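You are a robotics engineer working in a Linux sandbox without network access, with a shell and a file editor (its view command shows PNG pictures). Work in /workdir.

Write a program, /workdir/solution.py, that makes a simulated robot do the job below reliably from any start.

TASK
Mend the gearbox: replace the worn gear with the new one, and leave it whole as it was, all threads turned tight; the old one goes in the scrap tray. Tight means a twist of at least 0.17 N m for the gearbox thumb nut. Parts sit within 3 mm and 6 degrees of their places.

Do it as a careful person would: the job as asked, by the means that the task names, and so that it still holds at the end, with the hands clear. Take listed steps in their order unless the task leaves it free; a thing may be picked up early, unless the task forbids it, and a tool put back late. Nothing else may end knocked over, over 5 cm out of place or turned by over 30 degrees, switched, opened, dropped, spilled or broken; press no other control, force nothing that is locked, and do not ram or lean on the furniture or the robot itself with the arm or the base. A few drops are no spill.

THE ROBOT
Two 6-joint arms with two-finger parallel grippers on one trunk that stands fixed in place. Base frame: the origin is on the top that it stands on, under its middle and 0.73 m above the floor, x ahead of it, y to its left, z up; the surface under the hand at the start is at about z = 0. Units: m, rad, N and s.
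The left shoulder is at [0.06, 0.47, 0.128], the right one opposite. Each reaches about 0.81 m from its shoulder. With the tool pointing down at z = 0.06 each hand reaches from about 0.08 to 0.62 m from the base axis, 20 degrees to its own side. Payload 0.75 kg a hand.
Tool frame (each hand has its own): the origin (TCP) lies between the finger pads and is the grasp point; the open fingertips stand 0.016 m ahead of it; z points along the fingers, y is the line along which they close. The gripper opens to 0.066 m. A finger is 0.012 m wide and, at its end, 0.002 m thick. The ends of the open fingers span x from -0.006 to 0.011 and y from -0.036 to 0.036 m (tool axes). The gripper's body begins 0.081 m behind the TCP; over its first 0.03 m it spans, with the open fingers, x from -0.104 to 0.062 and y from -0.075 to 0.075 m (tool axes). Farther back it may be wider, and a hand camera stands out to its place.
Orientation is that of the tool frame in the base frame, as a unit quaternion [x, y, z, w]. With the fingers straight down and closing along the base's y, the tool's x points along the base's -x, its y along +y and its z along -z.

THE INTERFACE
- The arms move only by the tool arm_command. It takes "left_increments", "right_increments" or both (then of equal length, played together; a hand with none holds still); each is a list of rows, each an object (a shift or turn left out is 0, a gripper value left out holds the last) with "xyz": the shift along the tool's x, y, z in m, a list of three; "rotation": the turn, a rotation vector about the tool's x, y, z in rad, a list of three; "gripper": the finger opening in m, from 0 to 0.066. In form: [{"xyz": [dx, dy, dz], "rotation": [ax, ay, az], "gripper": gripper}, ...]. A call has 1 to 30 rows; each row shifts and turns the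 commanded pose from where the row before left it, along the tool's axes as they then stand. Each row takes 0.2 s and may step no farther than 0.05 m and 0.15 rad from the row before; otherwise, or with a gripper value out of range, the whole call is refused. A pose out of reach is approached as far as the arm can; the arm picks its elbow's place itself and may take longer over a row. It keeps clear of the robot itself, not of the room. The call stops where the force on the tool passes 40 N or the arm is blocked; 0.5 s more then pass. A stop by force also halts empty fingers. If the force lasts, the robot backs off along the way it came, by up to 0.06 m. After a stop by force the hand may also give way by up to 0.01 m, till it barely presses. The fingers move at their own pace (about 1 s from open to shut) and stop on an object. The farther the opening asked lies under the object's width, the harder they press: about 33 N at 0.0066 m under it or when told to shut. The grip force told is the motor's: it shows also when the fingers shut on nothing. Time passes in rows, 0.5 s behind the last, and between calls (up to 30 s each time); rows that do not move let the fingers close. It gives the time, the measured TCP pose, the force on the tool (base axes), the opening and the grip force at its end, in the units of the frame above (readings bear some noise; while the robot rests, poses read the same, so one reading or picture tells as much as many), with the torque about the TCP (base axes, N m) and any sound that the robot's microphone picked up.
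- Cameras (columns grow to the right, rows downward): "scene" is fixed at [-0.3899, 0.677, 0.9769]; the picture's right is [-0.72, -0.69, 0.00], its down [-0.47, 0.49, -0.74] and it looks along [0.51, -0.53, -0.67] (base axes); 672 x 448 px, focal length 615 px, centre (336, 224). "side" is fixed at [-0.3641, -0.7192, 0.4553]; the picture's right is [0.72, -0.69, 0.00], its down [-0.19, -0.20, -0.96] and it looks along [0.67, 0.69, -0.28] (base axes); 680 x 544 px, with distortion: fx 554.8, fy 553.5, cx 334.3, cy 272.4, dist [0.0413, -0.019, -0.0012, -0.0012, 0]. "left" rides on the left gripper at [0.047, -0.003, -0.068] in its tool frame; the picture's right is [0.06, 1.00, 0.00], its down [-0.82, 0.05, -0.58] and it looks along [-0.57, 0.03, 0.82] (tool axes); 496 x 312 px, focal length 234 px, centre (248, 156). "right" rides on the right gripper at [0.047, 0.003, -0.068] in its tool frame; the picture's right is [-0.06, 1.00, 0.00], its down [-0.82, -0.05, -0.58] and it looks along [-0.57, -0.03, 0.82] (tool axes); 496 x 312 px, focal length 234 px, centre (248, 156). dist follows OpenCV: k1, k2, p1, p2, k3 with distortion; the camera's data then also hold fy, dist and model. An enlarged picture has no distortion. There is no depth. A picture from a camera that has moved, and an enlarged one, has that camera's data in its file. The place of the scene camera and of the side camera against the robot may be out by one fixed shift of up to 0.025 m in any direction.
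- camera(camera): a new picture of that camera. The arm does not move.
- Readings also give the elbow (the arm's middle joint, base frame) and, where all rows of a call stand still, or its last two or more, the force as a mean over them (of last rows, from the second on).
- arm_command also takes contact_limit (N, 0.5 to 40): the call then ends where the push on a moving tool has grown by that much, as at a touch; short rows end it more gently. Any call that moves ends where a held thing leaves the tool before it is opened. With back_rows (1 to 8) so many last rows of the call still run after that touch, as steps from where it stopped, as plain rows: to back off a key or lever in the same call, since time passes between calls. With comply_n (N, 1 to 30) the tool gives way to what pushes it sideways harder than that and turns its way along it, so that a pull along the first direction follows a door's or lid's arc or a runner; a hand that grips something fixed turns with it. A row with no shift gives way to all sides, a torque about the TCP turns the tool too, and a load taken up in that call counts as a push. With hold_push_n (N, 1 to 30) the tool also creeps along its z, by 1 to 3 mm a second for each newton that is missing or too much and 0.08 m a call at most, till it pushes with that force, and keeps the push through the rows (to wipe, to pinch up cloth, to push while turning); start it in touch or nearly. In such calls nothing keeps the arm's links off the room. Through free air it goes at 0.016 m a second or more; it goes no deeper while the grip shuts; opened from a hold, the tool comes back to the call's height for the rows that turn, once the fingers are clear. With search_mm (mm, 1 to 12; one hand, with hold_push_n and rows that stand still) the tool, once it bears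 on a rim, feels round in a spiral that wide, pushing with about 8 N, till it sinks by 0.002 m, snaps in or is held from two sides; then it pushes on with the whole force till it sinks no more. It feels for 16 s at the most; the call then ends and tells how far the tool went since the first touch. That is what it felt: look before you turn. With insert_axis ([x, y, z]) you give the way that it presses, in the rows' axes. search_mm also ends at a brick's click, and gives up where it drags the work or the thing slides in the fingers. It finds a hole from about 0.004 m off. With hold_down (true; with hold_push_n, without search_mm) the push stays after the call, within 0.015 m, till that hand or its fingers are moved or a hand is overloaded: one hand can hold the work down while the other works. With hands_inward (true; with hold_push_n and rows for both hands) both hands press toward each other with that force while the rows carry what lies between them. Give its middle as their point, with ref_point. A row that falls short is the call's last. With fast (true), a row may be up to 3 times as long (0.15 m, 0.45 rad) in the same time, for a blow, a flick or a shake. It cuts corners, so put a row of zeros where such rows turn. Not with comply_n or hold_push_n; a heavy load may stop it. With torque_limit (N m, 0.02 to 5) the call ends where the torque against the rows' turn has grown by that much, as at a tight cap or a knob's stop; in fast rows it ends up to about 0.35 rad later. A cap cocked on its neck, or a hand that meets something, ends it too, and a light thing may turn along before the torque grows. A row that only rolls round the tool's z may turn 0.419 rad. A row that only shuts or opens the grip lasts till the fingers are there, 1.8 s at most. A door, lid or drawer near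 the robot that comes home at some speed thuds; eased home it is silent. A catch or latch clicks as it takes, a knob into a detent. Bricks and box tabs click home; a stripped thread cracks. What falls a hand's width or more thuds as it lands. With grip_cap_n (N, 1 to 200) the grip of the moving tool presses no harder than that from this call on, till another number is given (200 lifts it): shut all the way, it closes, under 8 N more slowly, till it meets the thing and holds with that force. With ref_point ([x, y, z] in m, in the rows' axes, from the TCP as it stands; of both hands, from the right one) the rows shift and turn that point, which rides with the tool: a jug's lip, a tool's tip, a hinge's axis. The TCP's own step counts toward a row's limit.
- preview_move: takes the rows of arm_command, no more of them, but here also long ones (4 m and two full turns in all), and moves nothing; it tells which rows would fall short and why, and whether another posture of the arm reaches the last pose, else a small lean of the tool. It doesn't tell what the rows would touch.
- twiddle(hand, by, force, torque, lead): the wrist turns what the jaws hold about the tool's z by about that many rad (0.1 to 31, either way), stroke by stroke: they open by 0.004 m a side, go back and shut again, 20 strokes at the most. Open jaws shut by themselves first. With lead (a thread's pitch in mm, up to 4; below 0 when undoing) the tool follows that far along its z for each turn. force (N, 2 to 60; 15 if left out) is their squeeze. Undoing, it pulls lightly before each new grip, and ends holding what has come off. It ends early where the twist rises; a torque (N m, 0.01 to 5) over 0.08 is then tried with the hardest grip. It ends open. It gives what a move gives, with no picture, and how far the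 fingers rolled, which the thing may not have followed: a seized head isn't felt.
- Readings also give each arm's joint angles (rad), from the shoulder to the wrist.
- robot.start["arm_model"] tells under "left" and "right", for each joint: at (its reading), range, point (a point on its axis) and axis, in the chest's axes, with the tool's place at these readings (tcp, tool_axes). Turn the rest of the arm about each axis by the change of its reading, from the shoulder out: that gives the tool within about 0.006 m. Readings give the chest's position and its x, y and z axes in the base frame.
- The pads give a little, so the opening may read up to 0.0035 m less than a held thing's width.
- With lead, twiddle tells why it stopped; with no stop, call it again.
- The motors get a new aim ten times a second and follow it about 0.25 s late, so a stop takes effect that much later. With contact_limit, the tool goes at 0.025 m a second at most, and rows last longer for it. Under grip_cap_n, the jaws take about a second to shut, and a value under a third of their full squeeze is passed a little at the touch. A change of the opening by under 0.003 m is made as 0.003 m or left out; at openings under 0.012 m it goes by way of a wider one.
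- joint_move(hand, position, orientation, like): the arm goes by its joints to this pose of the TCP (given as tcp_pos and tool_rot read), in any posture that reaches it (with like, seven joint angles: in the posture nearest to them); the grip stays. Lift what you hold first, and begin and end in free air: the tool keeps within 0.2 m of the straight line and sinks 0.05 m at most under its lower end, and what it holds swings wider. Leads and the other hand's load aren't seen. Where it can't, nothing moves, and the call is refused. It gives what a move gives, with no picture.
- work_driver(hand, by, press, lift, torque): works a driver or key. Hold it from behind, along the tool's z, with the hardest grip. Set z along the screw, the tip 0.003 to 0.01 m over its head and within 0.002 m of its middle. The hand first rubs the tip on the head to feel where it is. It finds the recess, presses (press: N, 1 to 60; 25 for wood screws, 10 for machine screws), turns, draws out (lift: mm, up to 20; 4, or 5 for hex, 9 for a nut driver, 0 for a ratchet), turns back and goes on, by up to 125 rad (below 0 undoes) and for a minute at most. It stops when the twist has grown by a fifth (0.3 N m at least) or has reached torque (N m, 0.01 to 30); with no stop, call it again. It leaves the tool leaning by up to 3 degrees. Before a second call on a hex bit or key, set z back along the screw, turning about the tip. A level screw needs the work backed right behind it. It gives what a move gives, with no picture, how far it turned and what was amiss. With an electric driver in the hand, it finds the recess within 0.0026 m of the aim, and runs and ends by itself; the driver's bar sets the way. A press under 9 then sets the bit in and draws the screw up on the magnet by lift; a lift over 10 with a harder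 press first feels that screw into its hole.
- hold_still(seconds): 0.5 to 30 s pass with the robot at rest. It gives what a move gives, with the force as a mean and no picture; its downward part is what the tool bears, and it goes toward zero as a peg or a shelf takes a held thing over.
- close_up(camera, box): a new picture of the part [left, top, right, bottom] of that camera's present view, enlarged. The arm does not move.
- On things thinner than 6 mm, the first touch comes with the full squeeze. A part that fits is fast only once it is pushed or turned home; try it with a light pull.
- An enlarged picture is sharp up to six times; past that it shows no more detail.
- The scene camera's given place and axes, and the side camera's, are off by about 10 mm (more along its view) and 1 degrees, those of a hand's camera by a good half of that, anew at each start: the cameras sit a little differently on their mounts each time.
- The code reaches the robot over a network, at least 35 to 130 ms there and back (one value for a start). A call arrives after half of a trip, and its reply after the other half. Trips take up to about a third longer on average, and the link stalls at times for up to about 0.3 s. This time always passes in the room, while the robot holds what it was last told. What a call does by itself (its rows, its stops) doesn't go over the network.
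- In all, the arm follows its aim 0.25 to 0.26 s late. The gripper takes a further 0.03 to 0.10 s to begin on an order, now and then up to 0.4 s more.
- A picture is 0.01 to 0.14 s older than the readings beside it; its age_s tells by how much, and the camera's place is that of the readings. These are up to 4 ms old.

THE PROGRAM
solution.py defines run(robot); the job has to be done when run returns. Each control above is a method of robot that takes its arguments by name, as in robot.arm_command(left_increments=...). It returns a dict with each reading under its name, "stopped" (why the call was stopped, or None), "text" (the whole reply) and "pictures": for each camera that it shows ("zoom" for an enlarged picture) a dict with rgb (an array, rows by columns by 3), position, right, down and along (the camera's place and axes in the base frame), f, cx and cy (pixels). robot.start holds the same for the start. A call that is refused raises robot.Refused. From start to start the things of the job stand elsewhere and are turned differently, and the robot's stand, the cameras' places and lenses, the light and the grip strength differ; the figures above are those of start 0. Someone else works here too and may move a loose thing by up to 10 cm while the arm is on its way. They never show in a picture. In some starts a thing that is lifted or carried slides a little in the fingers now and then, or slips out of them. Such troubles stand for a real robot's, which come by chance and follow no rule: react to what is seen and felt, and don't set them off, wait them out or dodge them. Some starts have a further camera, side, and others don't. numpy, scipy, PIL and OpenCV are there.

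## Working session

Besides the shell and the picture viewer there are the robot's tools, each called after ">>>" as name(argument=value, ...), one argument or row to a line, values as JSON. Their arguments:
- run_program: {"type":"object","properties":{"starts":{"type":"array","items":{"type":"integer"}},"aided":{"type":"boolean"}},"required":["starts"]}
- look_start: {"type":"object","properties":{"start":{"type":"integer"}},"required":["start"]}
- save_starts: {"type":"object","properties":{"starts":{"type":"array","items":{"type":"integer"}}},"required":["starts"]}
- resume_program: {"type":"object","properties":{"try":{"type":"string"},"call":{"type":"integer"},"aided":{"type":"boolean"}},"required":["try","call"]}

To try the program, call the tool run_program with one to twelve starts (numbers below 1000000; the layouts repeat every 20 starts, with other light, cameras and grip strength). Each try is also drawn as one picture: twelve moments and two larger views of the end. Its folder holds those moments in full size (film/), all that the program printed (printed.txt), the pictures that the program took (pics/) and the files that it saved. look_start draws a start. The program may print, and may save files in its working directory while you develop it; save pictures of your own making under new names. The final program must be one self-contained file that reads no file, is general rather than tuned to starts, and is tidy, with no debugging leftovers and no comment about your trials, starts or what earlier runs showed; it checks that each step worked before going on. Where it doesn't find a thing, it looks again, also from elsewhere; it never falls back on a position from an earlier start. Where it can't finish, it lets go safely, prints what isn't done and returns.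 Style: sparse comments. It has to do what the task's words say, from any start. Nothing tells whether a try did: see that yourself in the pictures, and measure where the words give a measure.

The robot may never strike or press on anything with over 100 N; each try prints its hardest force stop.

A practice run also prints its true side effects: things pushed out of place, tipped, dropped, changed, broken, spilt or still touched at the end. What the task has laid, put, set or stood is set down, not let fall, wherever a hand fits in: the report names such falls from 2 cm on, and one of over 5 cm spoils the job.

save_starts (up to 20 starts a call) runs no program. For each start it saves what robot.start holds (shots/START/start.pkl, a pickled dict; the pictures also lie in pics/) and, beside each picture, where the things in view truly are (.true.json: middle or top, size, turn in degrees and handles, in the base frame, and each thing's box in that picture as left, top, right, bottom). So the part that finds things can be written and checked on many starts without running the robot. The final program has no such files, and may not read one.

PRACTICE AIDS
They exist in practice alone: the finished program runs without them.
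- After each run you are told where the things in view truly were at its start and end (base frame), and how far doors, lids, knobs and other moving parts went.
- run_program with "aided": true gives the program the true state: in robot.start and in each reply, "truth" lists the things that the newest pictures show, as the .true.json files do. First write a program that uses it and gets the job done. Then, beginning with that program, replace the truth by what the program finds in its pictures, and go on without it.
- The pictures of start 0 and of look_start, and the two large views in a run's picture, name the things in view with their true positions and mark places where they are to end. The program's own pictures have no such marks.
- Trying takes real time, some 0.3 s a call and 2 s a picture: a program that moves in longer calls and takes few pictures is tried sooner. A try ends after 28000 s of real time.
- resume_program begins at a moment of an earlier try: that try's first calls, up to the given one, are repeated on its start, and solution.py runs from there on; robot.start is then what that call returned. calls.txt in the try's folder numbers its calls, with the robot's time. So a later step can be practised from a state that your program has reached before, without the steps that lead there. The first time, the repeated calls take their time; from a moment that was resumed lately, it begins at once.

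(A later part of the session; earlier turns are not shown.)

>>> run_program(
  starts=[229,230,231,232,233,234,235,236,237,238,239,240],
  aided=true,
)

```text
start 229: the program ran to its end; ended at 738 s after 432 calls; force stops 0; side effects: none; picture: runs/037_start229/film.png
truly, at the start (base frame, m): output gear middle [0.225, -0.101, 0.048], turned -90.0 degrees; new gear middle [0.375, -0.238, 0.019], turned -29.0 degrees; middle gear middle [0.225, -0.065, 0.058], turned -90.0 degrees; bearing bridge middle [0.225, -0.065, 0.077], turned -90.0 degrees; gearbox thumb nut middle [0.225, 0.023, 0.089], turned -90.0 degrees; gearbox thumb nut middle [0.225, -0.153, 0.089], turned -90.0 degrees; worn gear middle [0.225, -0.029, 0.053], turned -90.0 degrees; scrap top [0.225, 0.113, 0.013], turned -90.0 degrees; scrap tray middle [0.225, 0.113, 0.02], turned -90.0 degrees; gearbox leaflet middle [0.534, -0.078, 0.133], turned -91.0 degrees; gearbox case middle [0.25, -0.065, 0.049], turned -90.0 degrees; gearbox board middle [0.26, -0.065, 0.005], turned -90.0 degrees; dust cloth middle [0.401, 0.324, 0.001], its own corners [[0.268, 0.46, 0.002], [0.264, 0.2, 0.001], [0.527, 0.193, 0.001], [0.53, 0.453, 0.002]], 100% lying open
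truly, at the end (base frame, m): output gear middle [0.224, -0.098, 0.048], turned -90.0 degrees; new gear middle [0.225, -0.026, 0.053], turned -29.0 degrees; middle gear middle [0.224, -0.062, 0.058], turned -91.0 degrees; bearing bridge middle [0.224, -0.062, 0.077], turned -90.0 degrees; gearbox thumb nut middle [0.225, 0.026, 0.089], turned 39.0 degrees; gearbox thumb nut middle [0.223, -0.15, 0.089], turned 42.0 degrees; worn gear middle [0.228, 0.109, 0.023], turned -90.0 degrees; scrap top [0.225, 0.113, 0.013], turned -90.0 degrees; dust cloth middle [0.401, 0.324, 0.001], its own corners [[0.268, 0.46, 0.002], [0.264, 0.2, 0.001], [0.527, 0.193, 0.001], [0.53, 0.453, 0.002]], 100% lying open; scrap tray middle [0.225, 0.113, 0.02], turned -90.0 degrees; gearbox leaflet middle [0.534, -0.078, 0.133], turned -91.0 degrees; gearbox board middle [0.261, -0.064, 0.005], turned -90.0 degrees; gearbox case middle [0.249, -0.063, 0.049], turned -90.0 degrees
Trying again: stopped in row 9 (right hand): the held thing left the tool
Trying again: the middle gear is not where it was
The gearbox is mended.

start 230: the program ran to its end; ended at 707 s after 381 calls; force stops 0; side effects: none; picture: runs/037_start230/film.png
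truly, at the start (base frame, m): output gear middle [0.325, -0.001, 0.048], turned -90.0 degrees; new gear middle [0.474, -0.16, 0.019], turned -100.0 degrees; middle gear middle [0.325, 0.035, 0.058], turned -90.0 degrees; bearing bridge middle [0.325, 0.035, 0.077], turned -90.0 degrees; gearbox thumb nut middle [0.325, 0.123, 0.089], turned -90.0 degrees; gearbox thumb nut middle [0.325, -0.053, 0.089], turned -90.0 degrees; worn gear middle [0.325, 0.071, 0.053], turned -90.0 degrees; scrap top [0.325, 0.213, 0.013], turned -90.0 degrees; gearbox case middle [0.35, 0.035, 0.049], turned -90.0 degrees; gearbox board middle [0.36, 0.035, 0.005], turned -90.0 degrees; scrap tray middle [0.325, 0.213, 0.02], turned -90.0 degrees; gearbox leaflet middle [0.636, 0.058, 0.133], turned -90.0 degrees; dust cloth middle [0.501, 0.424, 0.001], its own corners [[0.368, 0.56, 0.002], [0.364, 0.3, 0.001], [0.627, 0.293, 0.001], [0.63, 0.553, 0.002]], 100% lying open
truly, at the end (base frame, m): output gear middle [0.325, -0.001, 0.048], turned -89.0 degrees; new gear middle [0.324, 0.071, 0.053], turned -101.0 degrees; middle gear middle [0.325, 0.035, 0.058], turned -89.0 degrees; bearing bridge middle [0.324, 0.035, 0.077], turned -89.0 degrees; gearbox thumb nut middle [0.323, 0.123, 0.089], turned 50.0 degrees; gearbox thumb nut middle [0.326, -0.053, 0.089], turned 42.0 degrees; worn gear middle [0.328, 0.21, 0.023], turned -90.0 degrees; scrap top [0.325, 0.213, 0.013], turned -90.0 degrees; dust cloth middle [0.501, 0.424, 0.001], its own corners [[0.368, 0.56, 0.002], [0.364, 0.3, 0.001], [0.627, 0.293, 0.001], [0.63, 0.553, 0.002]], 100% lying open; scrap tray middle [0.325, 0.213, 0.02], turned -90.0 degrees; gearbox case middle [0.349, 0.035, 0.049], turned -89.0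 degrees; gearbox board middle [0.36, 0.035, 0.005], turned -90.0 degrees
The gearbox is mended.

start 231: the program ran to its end; ended at 618 s after 352 calls; force stops 0; side effects: none; picture: runs/037_start231/film.png
truly, at the start (base frame, m): output gear middle [0.275, -0.201, 0.048], turned -90.0 degrees; new gear middle [0.424, -0.291, 0.019], turned 83.0 degrees; middle gear middle [0.275, -0.165, 0.058], turned -90.0 degrees; bearing bridge middle [0.275, -0.165, 0.077], turned -90.0 degrees; gearbox thumb nut middle [0.275, -0.077, 0.089], turned -90.0 degrees; gearbox thumb nut middle [0.275, -0.253, 0.089], turned -90.0 degrees; worn gear middle [0.275, -0.129, 0.053], turned -90.0 degrees; scrap top [0.275, 0.013, 0.013], turned -90.0 degrees; scrap tray middle [0.275, 0.013, 0.02], turned -90.0 degrees; gearbox case middle [0.3, -0.165, 0.049], turned -90.0 degrees; gearbox board middle [0.31, -0.165, 0.005], turned -90.0 degrees; gearbox leaflet middle [0.579, -0.2, 0.133], turned -88.0 degrees; dust cloth middle [0.451, 0.224, 0.001], its own corners [[0.318, 0.36, 0.002], [0.314, 0.1, 0.001], [0.577, 0.093, 0.001], [0.58, 0.353, 0.002]], 100% lying open
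truly, at the end (base frame, m): output gear middle [0.272, -0.202, 0.048], turned -91.0 degrees; new gear middle [0.273, -0.13, 0.053], turned 82.0 degrees; middle gear middle [0.273, -0.165, 0.058], turned -91.0 degrees; bearing bridge middle [0.273, -0.166, 0.077], turned -91.0 degrees; gearbox thumb nut middle [0.274, -0.078, 0.089], turned 45.0 degrees; gearbox thumb nut middle [0.271, -0.254, 0.089], turned 42.0 degrees; worn gear middle [0.276, 0.014, 0.023], turned -60.0 degrees; scrap top [0.275, 0.014, 0.013], turned -90.0 degrees; dust cloth middle [0.451, 0.224, 0.001], its own corners [[0.318, 0.36, 0.002], [0.314, 0.1, 0.001], [0.577, 0.093, 0.001], [0.58, 0.353, 0.002]], 100% lying open; gearbox case middle [0.298, -0.166, 0.049], turned -91.0 degrees; gearbox board middle [0.311, -0.164, 0.005], turned -90.0 degrees; gearbox leaflet middle [0.579, -0.2, 0.133], turned -88.0 degrees; scrap tray middle [0.275, 0.014, 0.02], turned -90.0 degrees
The gearbox is mended.

start 232: the program ran to its end; ended at 659 s after 374 calls; force stops 0; side effects: none; picture: runs/037_start232/film.png
truly, at the start (base frame, m): output gear middle [0.275, -0.051, 0.048], turned -90.0 degrees; new gear middle [0.35, -0.193, 0.019], turned 28.0 degrees; middle gear middle [0.275, -0.015, 0.058], turned -90.0 degrees; bearing bridge middle [0.275, -0.015, 0.077], turned -90.0 degrees; gearbox thumb nut middle [0.275, 0.073, 0.089], turned -90.0 degrees; gearbox thumb nut middle [0.275, -0.103, 0.089], turned -90.0 degrees; worn gear middle [0.275, 0.021, 0.053], turned -90.0 degrees; scrap top [0.275, 0.163, 0.013], turned -90.0 degrees; gearbox case middle [0.3, -0.015, 0.049], turned -90.0 degrees; gearbox board middle [0.31, -0.015, 0.005],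 turned -90.0 degrees; scrap tray middle [0.275, 0.163, 0.02], turned -90.0 degrees; gearbox leaflet middle [0.574, 0.008, 0.133], turned -89.0 degrees; dust cloth middle [0.451, 0.374, 0.001], its own corners [[0.318, 0.51, 0.002], [0.314, 0.25, 0.001], [0.577, 0.243, 0.001], [0.58, 0.503, 0.002]], 100% lying open
truly, at the end (base frame, m): output gear middle [0.272, -0.049, 0.048], turned -90.0 degrees; new gear middle [0.271, 0.023, 0.053], turned 28.0 degrees; middle gear middle [0.272, -0.013, 0.058], turned -90.0 degrees; bearing bridge middle [0.272, -0.012, 0.077], turned -90.0 degrees; gearbox thumb nut middle [0.271, 0.075, 0.089], turned 40.0 degrees; gearbox thumb nut middle [0.272, -0.101, 0.089], turned 40.0 degrees; worn gear middle [0.276, 0.164, 0.023], turned -91.0 degrees; scrap top [0.276, 0.164, 0.013], turned -90.0 degrees; dust cloth middle [0.451, 0.374, 0.001], its own corners [[0.318, 0.51, 0.002], [0.314, 0.25, 0.001], [0.577, 0.243, 0.001], [0.58, 0.503, 0.002]], 100% lying open; scrap tray middle [0.276, 0.164, 0.02], turned -90.0 degrees; gearbox case middle [0.297, -0.013, 0.049], turned -90.0 degrees; gearbox board middle [0.312, -0.013, 0.005], turned -90.0 degrees
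The gearbox is mended.

start 233: the program ran to its end; ended at 678 s after 390 calls; force stops 0; side effects: none; picture: runs/037_start233/film.png
truly, at the start (base frame, m): output gear middle [0.175, -0.101, 0.048], turned -90.0 degrees; new gear middle [0.305, -0.162, 0.019], turned -110.0 degrees; middle gear middle [0.175, -0.065, 0.058], turned -90.0 degrees; bearing bridge middle [0.175, -0.065, 0.077], turned -90.0 degrees; gearbox thumb nut middle [0.175, 0.023, 0.089], turned -90.0 degrees; gearbox thumb nut middle [0.175, -0.153, 0.089], turned -90.0 degrees; worn gear middle [0.175, -0.029, 0.053], turned -90.0 degrees; scrap top [0.175, 0.113, 0.013], turned -90.0 degrees; gearbox leaflet middle [0.48, -0.063, 0.133], turned -91.0 degrees; gearbox case middle [0.2, -0.065, 0.049], turned -90.0 degrees; gearbox board middle [0.21, -0.065, 0.005], turned -90.0 degrees; scrap tray middle [0.175, 0.113, 0.02], turned -90.0 degrees; dust cloth middle [0.351, 0.324, 0.001], its own corners [[0.218, 0.46, 0.002], [0.214, 0.2, 0.001], [0.477, 0.193, 0.001], [0.48, 0.453, 0.002]], 100% lying open
truly, at the end (base frame, m): output gear middle [0.173, -0.099, 0.048], turned -92.0 degrees; new gear middle [0.176, -0.027, 0.053], turned -107.0 degrees; middle gear middle [0.175, -0.063, 0.058], turned -92.0 degrees; bearing bridge middle [0.174, -0.063, 0.077], turned -92.0 degrees; gearbox thumb nut middle [0.177, 0.024, 0.089], turned 13.0 degrees; gearbox thumb nut middle [0.172, -0.152, 0.089], turned 35.0 degrees; worn gear middle [0.177, 0.111, 0.023], turned -91.0 degrees; scrap top [0.176, 0.112, 0.013], turned -90.0 degrees; dust cloth middle [0.351, 0.324, 0.001], its own corners [[0.218, 0.46, 0.002], [0.214, 0.2, 0.001], [0.477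, 0.193, 0.001], [0.48, 0.453, 0.002]], 100% lying open; gearbox leaflet middle [0.48, -0.063, 0.133], turned -91.0 degrees; scrap tray middle [0.176, 0.112, 0.02], turned -90.0 degrees; gearbox board middle [0.211, -0.066, 0.005], turned -90.0 degrees; gearbox case middle [0.199, -0.064, 0.049], turned -92.0 degrees
The gearbox is mended.

start 234: the program ran to its end; ended at 684 s after 373 calls; force stops 0; side effects: none; picture: runs/037_start234/film.png
truly, at the start (base frame, m): output gear middle [0.175, -0.151, 0.048], turned -90.0 degrees; new gear middle [0.292, -0.303, 0.019], turned 77.0 degrees; middle gear middle [0.175, -0.115, 0.058], turned -90.0 degrees; bearing bridge middle [0.175, -0.115, 0.077], turned -90.0 degrees; gearbox thumb nut middle [0.175, -0.027, 0.089], turned -90.0 degrees; gearbox thumb nut middle [0.175, -0.203, 0.089], turned -90.0 degrees; worn gear middle [0.175, -0.079, 0.053], turned -90.0 degrees; scrap top [0.175, 0.063, 0.013], turned -90.0 degrees; scrap tray middle [0.175, 0.063, 0.02], turned -90.0 degrees; gearbox leaflet middle [0.475, -0.113, 0.133], turned -90.0 degrees; gearbox case middle [0.2, -0.115, 0.049], turned -90.0 degrees; gearbox board middle [0.21, -0.115, 0.005], turned -90.0 degrees; dust cloth middle [0.351, 0.274, 0.001], its own corners [[0.218, 0.41, 0.002], [0.214, 0.15, 0.001], [0.477, 0.143, 0.001], [0.48, 0.403, 0.002]], 100% lying open
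truly, at the end (base frame, m): output gear middle [0.179, -0.151, 0.048], turned -90.0 degrees; new gear middle [0.179, -0.079, 0.053], turned 76.0 degrees; middle gear middle [0.179, -0.114, 0.058], turned -90.0 degrees; bearing bridge middle [0.179, -0.115, 0.077], turned -90.0 degrees; gearbox thumb nut middle [0.179, -0.027, 0.089], turned 71.0 degrees; gearbox thumb nut middle [0.179, -0.203, 0.089], turned 32.0 degrees; worn gear middle [0.177, 0.062, 0.023], turned -90.0 degrees; scrap top [0.176, 0.064, 0.013], turned -90.0 degrees; dust cloth middle [0.351, 0.274, 0.001], its own corners [[0.218, 0.41, 0.002], [0.214, 0.15, 0.001], [0.477, 0.143, 0.001], [0.48, 0.403, 0.002]], 100% lying open; gearbox leaflet middle [0.475, -0.113, 0.133], turned -90.0 degrees; gearbox board middle [0.212, -0.114, 0.005], turned -90.0 degrees; gearbox case middle [0.204, -0.115, 0.049], turned -90.0 degrees; scrap tray middle [0.176, 0.064, 0.02], turned -90.0 degrees
The gearbox is mended.

start 235: the program ran to its end; ended at 735 s after 419 calls; force stops 0; side effects: none; picture: runs/037_start235/film.png
truly, at the start (base frame, m): output gear middle [0.325, -0.051, 0.048], turned -90.0 degrees; new gear middle [0.445, -0.183, 0.019], turned 161.0 degrees; middle gear middle [0.325, -0.015, 0.058], turned -90.0 degrees; bearing bridge middle [0.325, -0.015, 0.077], turned -90.0 degrees; gearbox thumb nut middle [0.325, 0.073, 0.089], turned -90.0 degrees; gearbox thumb nut middle [0.325, -0.103, 0.089], turned -90.0 degrees; worn gear middle [0.325, 0.021, 0.053], turned -90.0 degrees; scrap top [0.325, 0.163, 0.013], turned -90.0 degrees; scrap tray middle [0.325, 0.163, 0.02], turned -90.0 degrees; gearbox case middle [0.35, -0.015, 0.049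], turned -90.0 degrees; gearbox board middle [0.36, -0.015, 0.005], turned -90.0 degrees; gearbox leaflet middle [0.632, -0.031, 0.133], turned -89.0 degrees; dust cloth middle [0.501, 0.374, 0.001], its own corners [[0.368, 0.51, 0.002], [0.364, 0.25, 0.001], [0.627, 0.243, 0.001], [0.63, 0.503, 0.002]], 100% lying open
truly, at the end (base frame, m): output gear middle [0.321, -0.049, 0.048], turned -91.0 degrees; new gear middle [0.322, 0.023, 0.053], turned 161.0 degrees; middle gear middle [0.321, -0.013, 0.058], turned -91.0 degrees; bearing bridge middle [0.321, -0.012, 0.077], turned -91.0 degrees; gearbox thumb nut middle [0.323, 0.076, 0.089], turned 38.0 degrees; gearbox thumb nut middle [0.32, -0.1, 0.089], turned 39.0 degrees; worn gear middle [0.327, 0.164, 0.023], turned -89.0 degrees; scrap top [0.325, 0.164, 0.013], turned -90.0 degrees; dust cloth middle [0.501, 0.374, 0.001], its own corners [[0.368, 0.51, 0.002], [0.364, 0.25, 0.001], [0.627, 0.243, 0.001], [0.63, 0.503, 0.002]], 100% lying open; scrap tray middle [0.325, 0.164, 0.02], turned -90.0 degrees; gearbox case middle [0.346, -0.013, 0.049], turned -91.0 degrees; gearbox board middle [0.361, -0.013, 0.005], turned -90.0 degrees
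The gearbox is mended.

start 236: the program ran to its end; ended at 671 s after 363 calls; force stops 0; side effects: none; picture: runs/037_start236/film.png
truly, at the start (base frame, m): output gear middle [0.175, -0.051, 0.048], turned -90.0 degrees; new gear middle [0.25, -0.247, 0.016], turned -90.0 degrees; middle gear middle [0.175, -0.015, 0.058], turned -90.0 degrees; bearing bridge middle [0.175, -0.015, 0.077], turned -90.0 degrees; gearbox thumb nut middle [0.175, 0.073, 0.089], turned -90.0 degrees; gearbox thumb nut middle [0.175, -0.103, 0.089], turned -90.0 degrees; worn gear middle [0.175, 0.021, 0.053], turned -90.0 degrees; scrap top [0.175, 0.163, 0.013], turned -90.0 degrees; gearbox leaflet middle [0.478, -0.004, 0.133], turned -91.0 degrees; scrap tray middle [0.175, 0.163, 0.02], turned -90.0 degrees; gearbox case middle [0.2, -0.015, 0.049], turned -90.0 degrees; gearbox board middle [0.21, -0.015, 0.005], turned -90.0 degrees; dust cloth middle [0.351, 0.374, 0.001], its own corners [[0.218, 0.51, 0.002], [0.214, 0.25, 0.001], [0.477, 0.243, 0.001], [0.48, 0.503, 0.002]], 100% lying open
truly, at the end (base frame, m): output gear middle [0.175, -0.049, 0.048], turned -90.0 degrees; new gear middle [0.175, 0.023, 0.053], turned -89.0 degrees; middle gear middle [0.175, -0.014, 0.058], turned -90.0 degrees; bearing bridge middle [0.174, -0.014, 0.077], turned -90.0 degrees; gearbox thumb nut middle [0.174, 0.075, 0.089], turned 36.0 degrees; gearbox thumb nut middle [0.175, -0.101, 0.089], turned 37.0 degrees; worn gear middle [0.175, 0.159, 0.023], turned -89.0 degrees; scrap top [0.175, 0.162, 0.013], turned -90.0 degrees; dust cloth middle [0.351, 0.374, 0.001], its own corners [[0.218, 0.51, 0.002], [0.214, 0.25, 0.001], [0.477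, 0.243, 0.001], [0.48, 0.503, 0.002]], 100% lying open; scrap tray middle [0.175, 0.162, 0.02], turned -90.0 degrees; gearbox leaflet middle [0.478, -0.004, 0.133], turned -91.0 degrees
The gearbox is mended.

start 237: the program ran to its end; ended at 901 s after 533 calls; force stops 0; side effects: none; picture: runs/037_start237/film.png
truly, at the start (base frame, m): output gear middle [0.325, -0.101, 0.048], turned -90.0 degrees; new gear middle [0.336, -0.216, 0.019], turned -3.0 degrees; middle gear middle [0.325, -0.065, 0.058], turned -90.0 degrees; bearing bridge middle [0.325, -0.065, 0.077], turned -90.0 degrees; gearbox thumb nut middle [0.325, 0.023, 0.089], turned -90.0 degrees; gearbox thumb nut middle [0.325, -0.153, 0.089], turned -90.0 degrees; worn gear middle [0.325, -0.029, 0.053], turned -90.0 degrees; scrap top [0.325, 0.113, 0.013], turned -90.0 degrees; gearbox case middle [0.35, -0.065, 0.049], turned -90.0 degrees; scrap tray middle [0.325, 0.113, 0.02], turned -90.0 degrees; gearbox board middle [0.36, -0.065, 0.005], turned -90.0 degrees; gearbox leaflet middle [0.633, -0.044, 0.133], turned -89.0 degrees; dust cloth middle [0.501, 0.324, 0.001], its own corners [[0.368, 0.46, 0.002], [0.364, 0.2, 0.001], [0.627, 0.193, 0.001], [0.63, 0.453, 0.002]], 100% lying open
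truly, at the end (base frame, m): output gear middle [0.323, -0.1, 0.048], turned -93.0 degrees; new gear middle [0.326, -0.028, 0.053], turned -7.0 degrees; middle gear middle [0.324, -0.064, 0.058], turned -176.0 degrees; bearing bridge middle [0.324, -0.064, 0.077], turned -92.0 degrees; gearbox thumb nut middle [0.327, 0.024, 0.089], turned 25.0 degrees; gearbox thumb nut middle [0.321, -0.152, 0.089], turned 36.0 degrees; worn gear middle [0.326, 0.113, 0.023], turned -83.0 degrees; scrap top [0.325, 0.114, 0.013], turned -90.0 degrees; dust cloth middle [0.501, 0.324, 0.001], its own corners [[0.368, 0.46, 0.002], [0.364, 0.2, 0.001], [0.627, 0.193, 0.001], [0.63, 0.453, 0.002]], 100% lying open; scrap tray middle [0.325, 0.114, 0.02], turned -90.0 degrees; gearbox case middle [0.349, -0.065, 0.049], turned -92.0 degrees; gearbox board middle [0.361, -0.064, 0.005], turned -90.0 degrees
Trying again: stopped in row 14 (right hand): the held thing left the tool
Trying again: the middle gear is not where it was
The gearbox is mended.

start 238: the program ran to its end; ended at 589 s after 309 calls; force stops 0; side effects: none; picture: runs/037_start238/film.png
truly, at the start (base frame, m): output gear middle [0.225, -0.101, 0.048], turned -90.0 degrees; new gear middle [0.262, -0.282, 0.019], turned 27.0 degrees; middle gear middle [0.225, -0.065, 0.058], turned -90.0 degrees; bearing bridge middle [0.225, -0.065, 0.077], turned -90.0 degrees; gearbox thumb nut middle [0.225, 0.023, 0.089], turned -90.0 degrees; gearbox thumb nut middle [0.225, -0.153, 0.089], turned -90.0 degrees; worn gear middle [0.225, -0.029, 0.053], turned -90.0 degrees; scrap top [0.225, 0.113, 0.013], turned -90.0 degrees; scrap tray middle [0.225, 0.113, 0.02], turned -90.0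 degrees; gearbox case middle [0.25, -0.065, 0.049], turned -90.0 degrees; gearbox leaflet middle [0.531, -0.068, 0.133], turned -89.0 degrees; gearbox board middle [0.26, -0.065, 0.005], turned -90.0 degrees; dust cloth middle [0.401, 0.324, 0.001], its own corners [[0.268, 0.46, 0.002], [0.264, 0.2, 0.001], [0.527, 0.193, 0.001], [0.53, 0.453, 0.002]], 100% lying open
truly, at the end (base frame, m): output gear middle [0.225, -0.099, 0.048], turned -90.0 degrees; new gear middle [0.225, -0.027, 0.053], turned 27.0 degrees; middle gear middle [0.225, -0.064, 0.058], turned -90.0 degrees; bearing bridge middle [0.329, -0.152, 0.023], turned -86.0 degrees; gearbox thumb nut middle [0.334, 0.057, 0.018], turned -115.0 degrees; gearbox thumb nut middle [0.276, -0.21, 0.018], turned -72.0 degrees; worn gear middle [0.226, 0.111, 0.023], turned -90.0 degrees; scrap top [0.225, 0.114, 0.013], turned -90.0 degrees; dust cloth middle [0.401, 0.324, 0.001], its own corners [[0.268, 0.46, 0.002], [0.264, 0.2, 0.001], [0.527, 0.193, 0.001], [0.53, 0.453, 0.002]], 100% lying open; scrap tray middle [0.225, 0.114, 0.02], turned -90.0 degrees; gearbox leaflet middle [0.531, -0.068, 0.133], turned -89.0 degrees; gearbox case middle [0.25, -0.063, 0.049], turned -90.0 degrees; gearbox board middle [0.26, -0.063, 0.005], turned -90.0 degrees
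Trying again: stopped in row 6 (right hand): the held thing left the tool
Trying again: the bridge is not where it was
Trying again: the bridge is not where it was
Trying again: the bridge is not where it was
Trying again: the bridge is not where it was
Trying again: the bridge lies too awkwardly
Trying again: the bridge lies too awkwardly
Giving up at 'fit the bridge': it went wrong too often.
Not done: fit the bridge; screw the thumb nut on tight; screw the thumb nut on tight.

start 239: the program ran to its end; ended at 746 s after 429 calls; force stops 0; side effects: none; picture: runs/037_start239/film.png
truly, at the start (base frame, m): output gear middle [0.275, -0.001, 0.048], turned -90.0 degrees; new gear middle [0.414, -0.144, 0.019], turned -44.0 degrees; middle gear middle [0.275, 0.035, 0.058], turned -90.0 degrees; bearing bridge middle [0.275, 0.035, 0.077], turned -90.0 degrees; gearbox thumb nut middle [0.275, 0.123, 0.089], turned -90.0 degrees; gearbox thumb nut middle [0.275, -0.053, 0.089], turned -90.0 degrees; worn gear middle [0.275, 0.071, 0.053], turned -90.0 degrees; scrap top [0.275, 0.213, 0.013], turned -90.0 degrees; scrap tray middle [0.275, 0.213, 0.02], turned -90.0 degrees; gearbox case middle [0.3, 0.035, 0.049], turned -90.0 degrees; gearbox board middle [0.31, 0.035, 0.005], turned -90.0 degrees; dust cloth middle [0.451, 0.424, 0.001], its own corners [[0.318, 0.56, 0.002], [0.314, 0.3, 0.001], [0.577, 0.293, 0.001], [0.58, 0.553, 0.002]], 100% lying open; gearbox leaflet middle [0.575, 0.03, 0.133], turned -91.0 degrees
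truly, at the end (base frame, m): output gear middle [0.273, -0.001, 0.048], turned -90.0 degrees; new gear middle [0.274, 0.07, 0.053], turned -45.0 degrees; middle gear middle [0.274, 0.034, 0.058], turned -90.0 degrees; bearing bridge middle [0.274, 0.034, 0.077], turned -90.0 degrees; gearbox thumb nut middle [0.274, 0.122, 0.089], turned 41.0 degrees; gearbox thumb nut middle [0.273, -0.054, 0.089], turned 42.0 degrees; worn gear middle [0.276, 0.212, 0.023], turned -90.0 degrees; scrap top [0.275, 0.213, 0.013], turned -90.0 degrees; dust cloth middle [0.451, 0.424, 0.001], its own corners [[0.318, 0.56, 0.002], [0.314, 0.3, 0.001], [0.577, 0.293, 0.001], [0.58, 0.553, 0.002]], 100% lying open; scrap tray middle [0.275, 0.213, 0.02], turned -90.0 degrees; gearbox case middle [0.299, 0.034, 0.049], turned -90.0 degrees; gearbox board middle [0.311, 0.035, 0.005], turned -90.0 degrees
The gearbox is mended.

start 240: the program ran to its end; ended at 735 s after 416 calls; force stops 0; side effects: none; picture: runs/037_start240/film.png
truly, at the start (base frame, m): output gear middle [0.175, -0.001, 0.048], turned -90.0 degrees; new gear middle [0.295, -0.178, 0.019], turned 165.0 degrees; middle gear middle [0.175, 0.035, 0.058], turned -90.0 degrees; bearing bridge middle [0.175, 0.035, 0.077], turned -90.0 degrees; gearbox thumb nut middle [0.175, 0.123, 0.089], turned -90.0 degrees; gearbox thumb nut middle [0.175, -0.053, 0.089], turned -90.0 degrees; worn gear middle [0.175, 0.071, 0.053], turned -90.0 degrees; scrap top [0.175, 0.213, 0.013], turned -90.0 degrees; dust cloth middle [0.351, 0.424, 0.001], its own corners [[0.218, 0.56, 0.002], [0.214, 0.3, 0.001], [0.477, 0.293, 0.001], [0.48, 0.553, 0.002]], 100% lying open; scrap tray middle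 [0.175, 0.213, 0.02], turned -90.0 degrees; gearbox leaflet middle [0.486, 0.026, 0.133], turned -91.0 degrees
truly, at the end (base frame, m): output gear middle [0.176, 0.002, 0.048], turned -90.0 degrees; new gear middle [0.176, 0.074, 0.053], turned 166.0 degrees; middle gear middle [0.176, 0.038, 0.058], turned -89.0 degrees; bearing bridge middle [0.176, 0.037, 0.077], turned -90.0 degrees; gearbox thumb nut middle [0.175, 0.126, 0.089], turned 42.0 degrees; gearbox thumb nut middle [0.176, -0.05, 0.089], turned 38.0 degrees; worn gear middle [0.178, 0.208, 0.023], turned -89.0 degrees; scrap top [0.177, 0.21, 0.013], turned -90.0 degrees; dust cloth middle [0.351, 0.424, 0.001], its own corners [[0.218, 0.56, 0.002], [0.214, 0.3, 0.001], [0.477, 0.293, 0.001], [0.48, 0.553, 0.002]], 100% lying open; scrap tray middle [0.177, 0.21, 0.02], turned -90.0 degrees; gearbox leaflet middle [0.486, 0.026, 0.133], turned -91.0 degrees; gearbox case middle [0.201, 0.038, 0.049], turned -90.0 degrees; gearbox board middle [0.212, 0.032, 0.005], turned -90.0 degrees
The gearbox is mended.
```

```bash
cd /workdir; python3 dev/summ.py 037; ls runs/037_start238 runs/037_start238/film; ls runs/037_start238/pics | tail -30
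```

```text
## 037_start229 0 46 156 257 309 330 362 395 438 467 610
   3  STOP 271.2 stopped in row 9 (right hand): the held thing left the tool; the commanded pose is now the measured one
   3 TROUBLE 271.2 stopped in row 9 (right hand): the held thing left the tool
   7 TROUBLE 398.7 the middle gear is not where it was
   9 NUT 5.13 seen 3.87
## 037_start230 0 34 135 235 262 287 313 381 413 439 565
   8 ENTER bridge 11.8 [ 0.6 -0.8 -1.4]
   9 NUT 5.13 seen 3.88
   9 NUT 3.29 seen 1.96
   10 ENTER thumb nut 6.6 [ 0.2 3.2 10.1]
## 037_start231 0 46 134 223 243 266 290 323 352 377 492
## 037_start232 0 35 142 233 252 274 304 346 374 401 528
## 037_start233 0 37 150 246 268 291 324 360 387 415 552
   1 PULL 1.9 height 6.44 seen 7.4 [ 0.8 -2. 0. ]
## 037_start234 0 38 133 229 254 278 303 337 367 392 528
   10 ENTER thumb nut 7.0 [-1.5 -1.6 4.5]
   10 PULL 4.6 height 5.13 seen 11.4 [-0.8 -0.9 -1.2]
## 037_start235 0 33 137 232 252 273 303 387 436 467 600
   6 HOLD new gear [-1.8 -0. -1.9] 1.1
   6 ENTER new gear 35.6 [ 1.8 -3.3 7.6]
   6 HOLD new gear [-1.7 -0. -1.9] 1.0
   7 SEAT middle gear [0.2 0.1 2.5] 0.5 [-3.4 -6.9 -2. ]
## 037_start236 0 45 147 251 272 295 327 364 390 416 541
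   10 ENTER thumb nut 6.7 [-1.2 -0.4 2.4]
## 037_start237 0 38 134 227 250 271 333 363 593 616 764
   7  STOP 379.3 stopped in row 14 (right hand): the held thing left the tool; the commanded pose is now the measured one
   7 TROUBLE 379.3 stopped in row 14 (right hand): the held thing left the tool
   7 TROUBLE 435.7 the middle gear is not where it was
   7 LAY middle gear 538.3 [0.163 0.05 0. ] short -3.9 [-0.5 0. -0.4]
   7 ENTER middle gear 34.9 [1.8 1.5 4. ]
   9 REGRIP [0.08 0.08 0.09 0.13 0.17 0.18 0.22 0.25 0.27 0.21 0.18 0.25 0.26] 0.0229 0.0226
   9 TIGHTENED friction 0.02 twist 0.30 3 1.6 0.022 0.022
## 037_start238 0 39 138 240 263 284 316 354 388
   8  STOP 402.9 stopped in row 6 (right hand): the held thing left the tool; the commanded pose is now the measured one
   8 TROUBLE 402.9 stopped in row 6 (right hand): the held thing left the tool
   8 TROUBLE 440.3 the bridge is not where it was
   8 TROUBLE 478.2 the bridge is not where it was
   8 TROUBLE 513.2 the bridge is not where it was
   8 TROUBLE 549.0 the bridge is not where it was
   8 TROUBLE 581.2 the bridge lies too awkwardly
   8 TROUBLE 586.5 the bridge lies too awkwardly
   8 CRASH Traceback (most recent call last):
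## 037_start239 0 37 146 247 278 302 329 403 433 463 595
   6 ENTER new gear 35.0 [ 1.8 -2.3 7.6]
   6 HOLD new gear [ 1.7 -0.1 -0.9] 3.8
   10 ENTER thumb nut 6.6 [-2.5 -3.1 -1.5]
## 037_start240 0 38 145 248 276 300 330 405 438 467 597
   6 ENTER new gear 35.3 [ 0.5 -0.6 7.1]
   6 HOLD new gear [ 2. -0.2 -0.7] 4.7
   7 HOLD middle gear [-0.3 -0.1 3.4] 1.0
   9 NUT 0.04 seen -1.18
runs/037_start238:
calls.txt
cp_0.pkl
cp_1.pkl
cp_2.pkl
cp_3.pkl
cp_4.pkl
cp_5.pkl
cp_6.pkl
cp_7.pkl
cp_8.pkl
film
film.png
log.txt
pics
printed.txt
rec.pkl
seen
solution.py

runs/037_start238/film:
00_0s.png
01_18s.png
02_49s.png
03_78s.png
04_113s.png
05_162s.png
06_208s.png
07_289s.png
08_361s.png
09_434s.png
10_558s.png
11_589s.png
298_scene.json
298_scene.png
301_left.json
301_left.png
304_left.json
304_left.png
312_right.json
312_right.png
313_scene.json
313_scene.png
316_left.json
316_left.png
319_left.json
319_left.png
327_right.json
327_right.png
328_scene.json
328_scene.png
331_left.json
331_left.png
334_left.json
334_left.png
342_right.json
342_right.png
343_scene.json
343_scene.png
346_left.json
346_left.png
348_left.json
348_left.png
```

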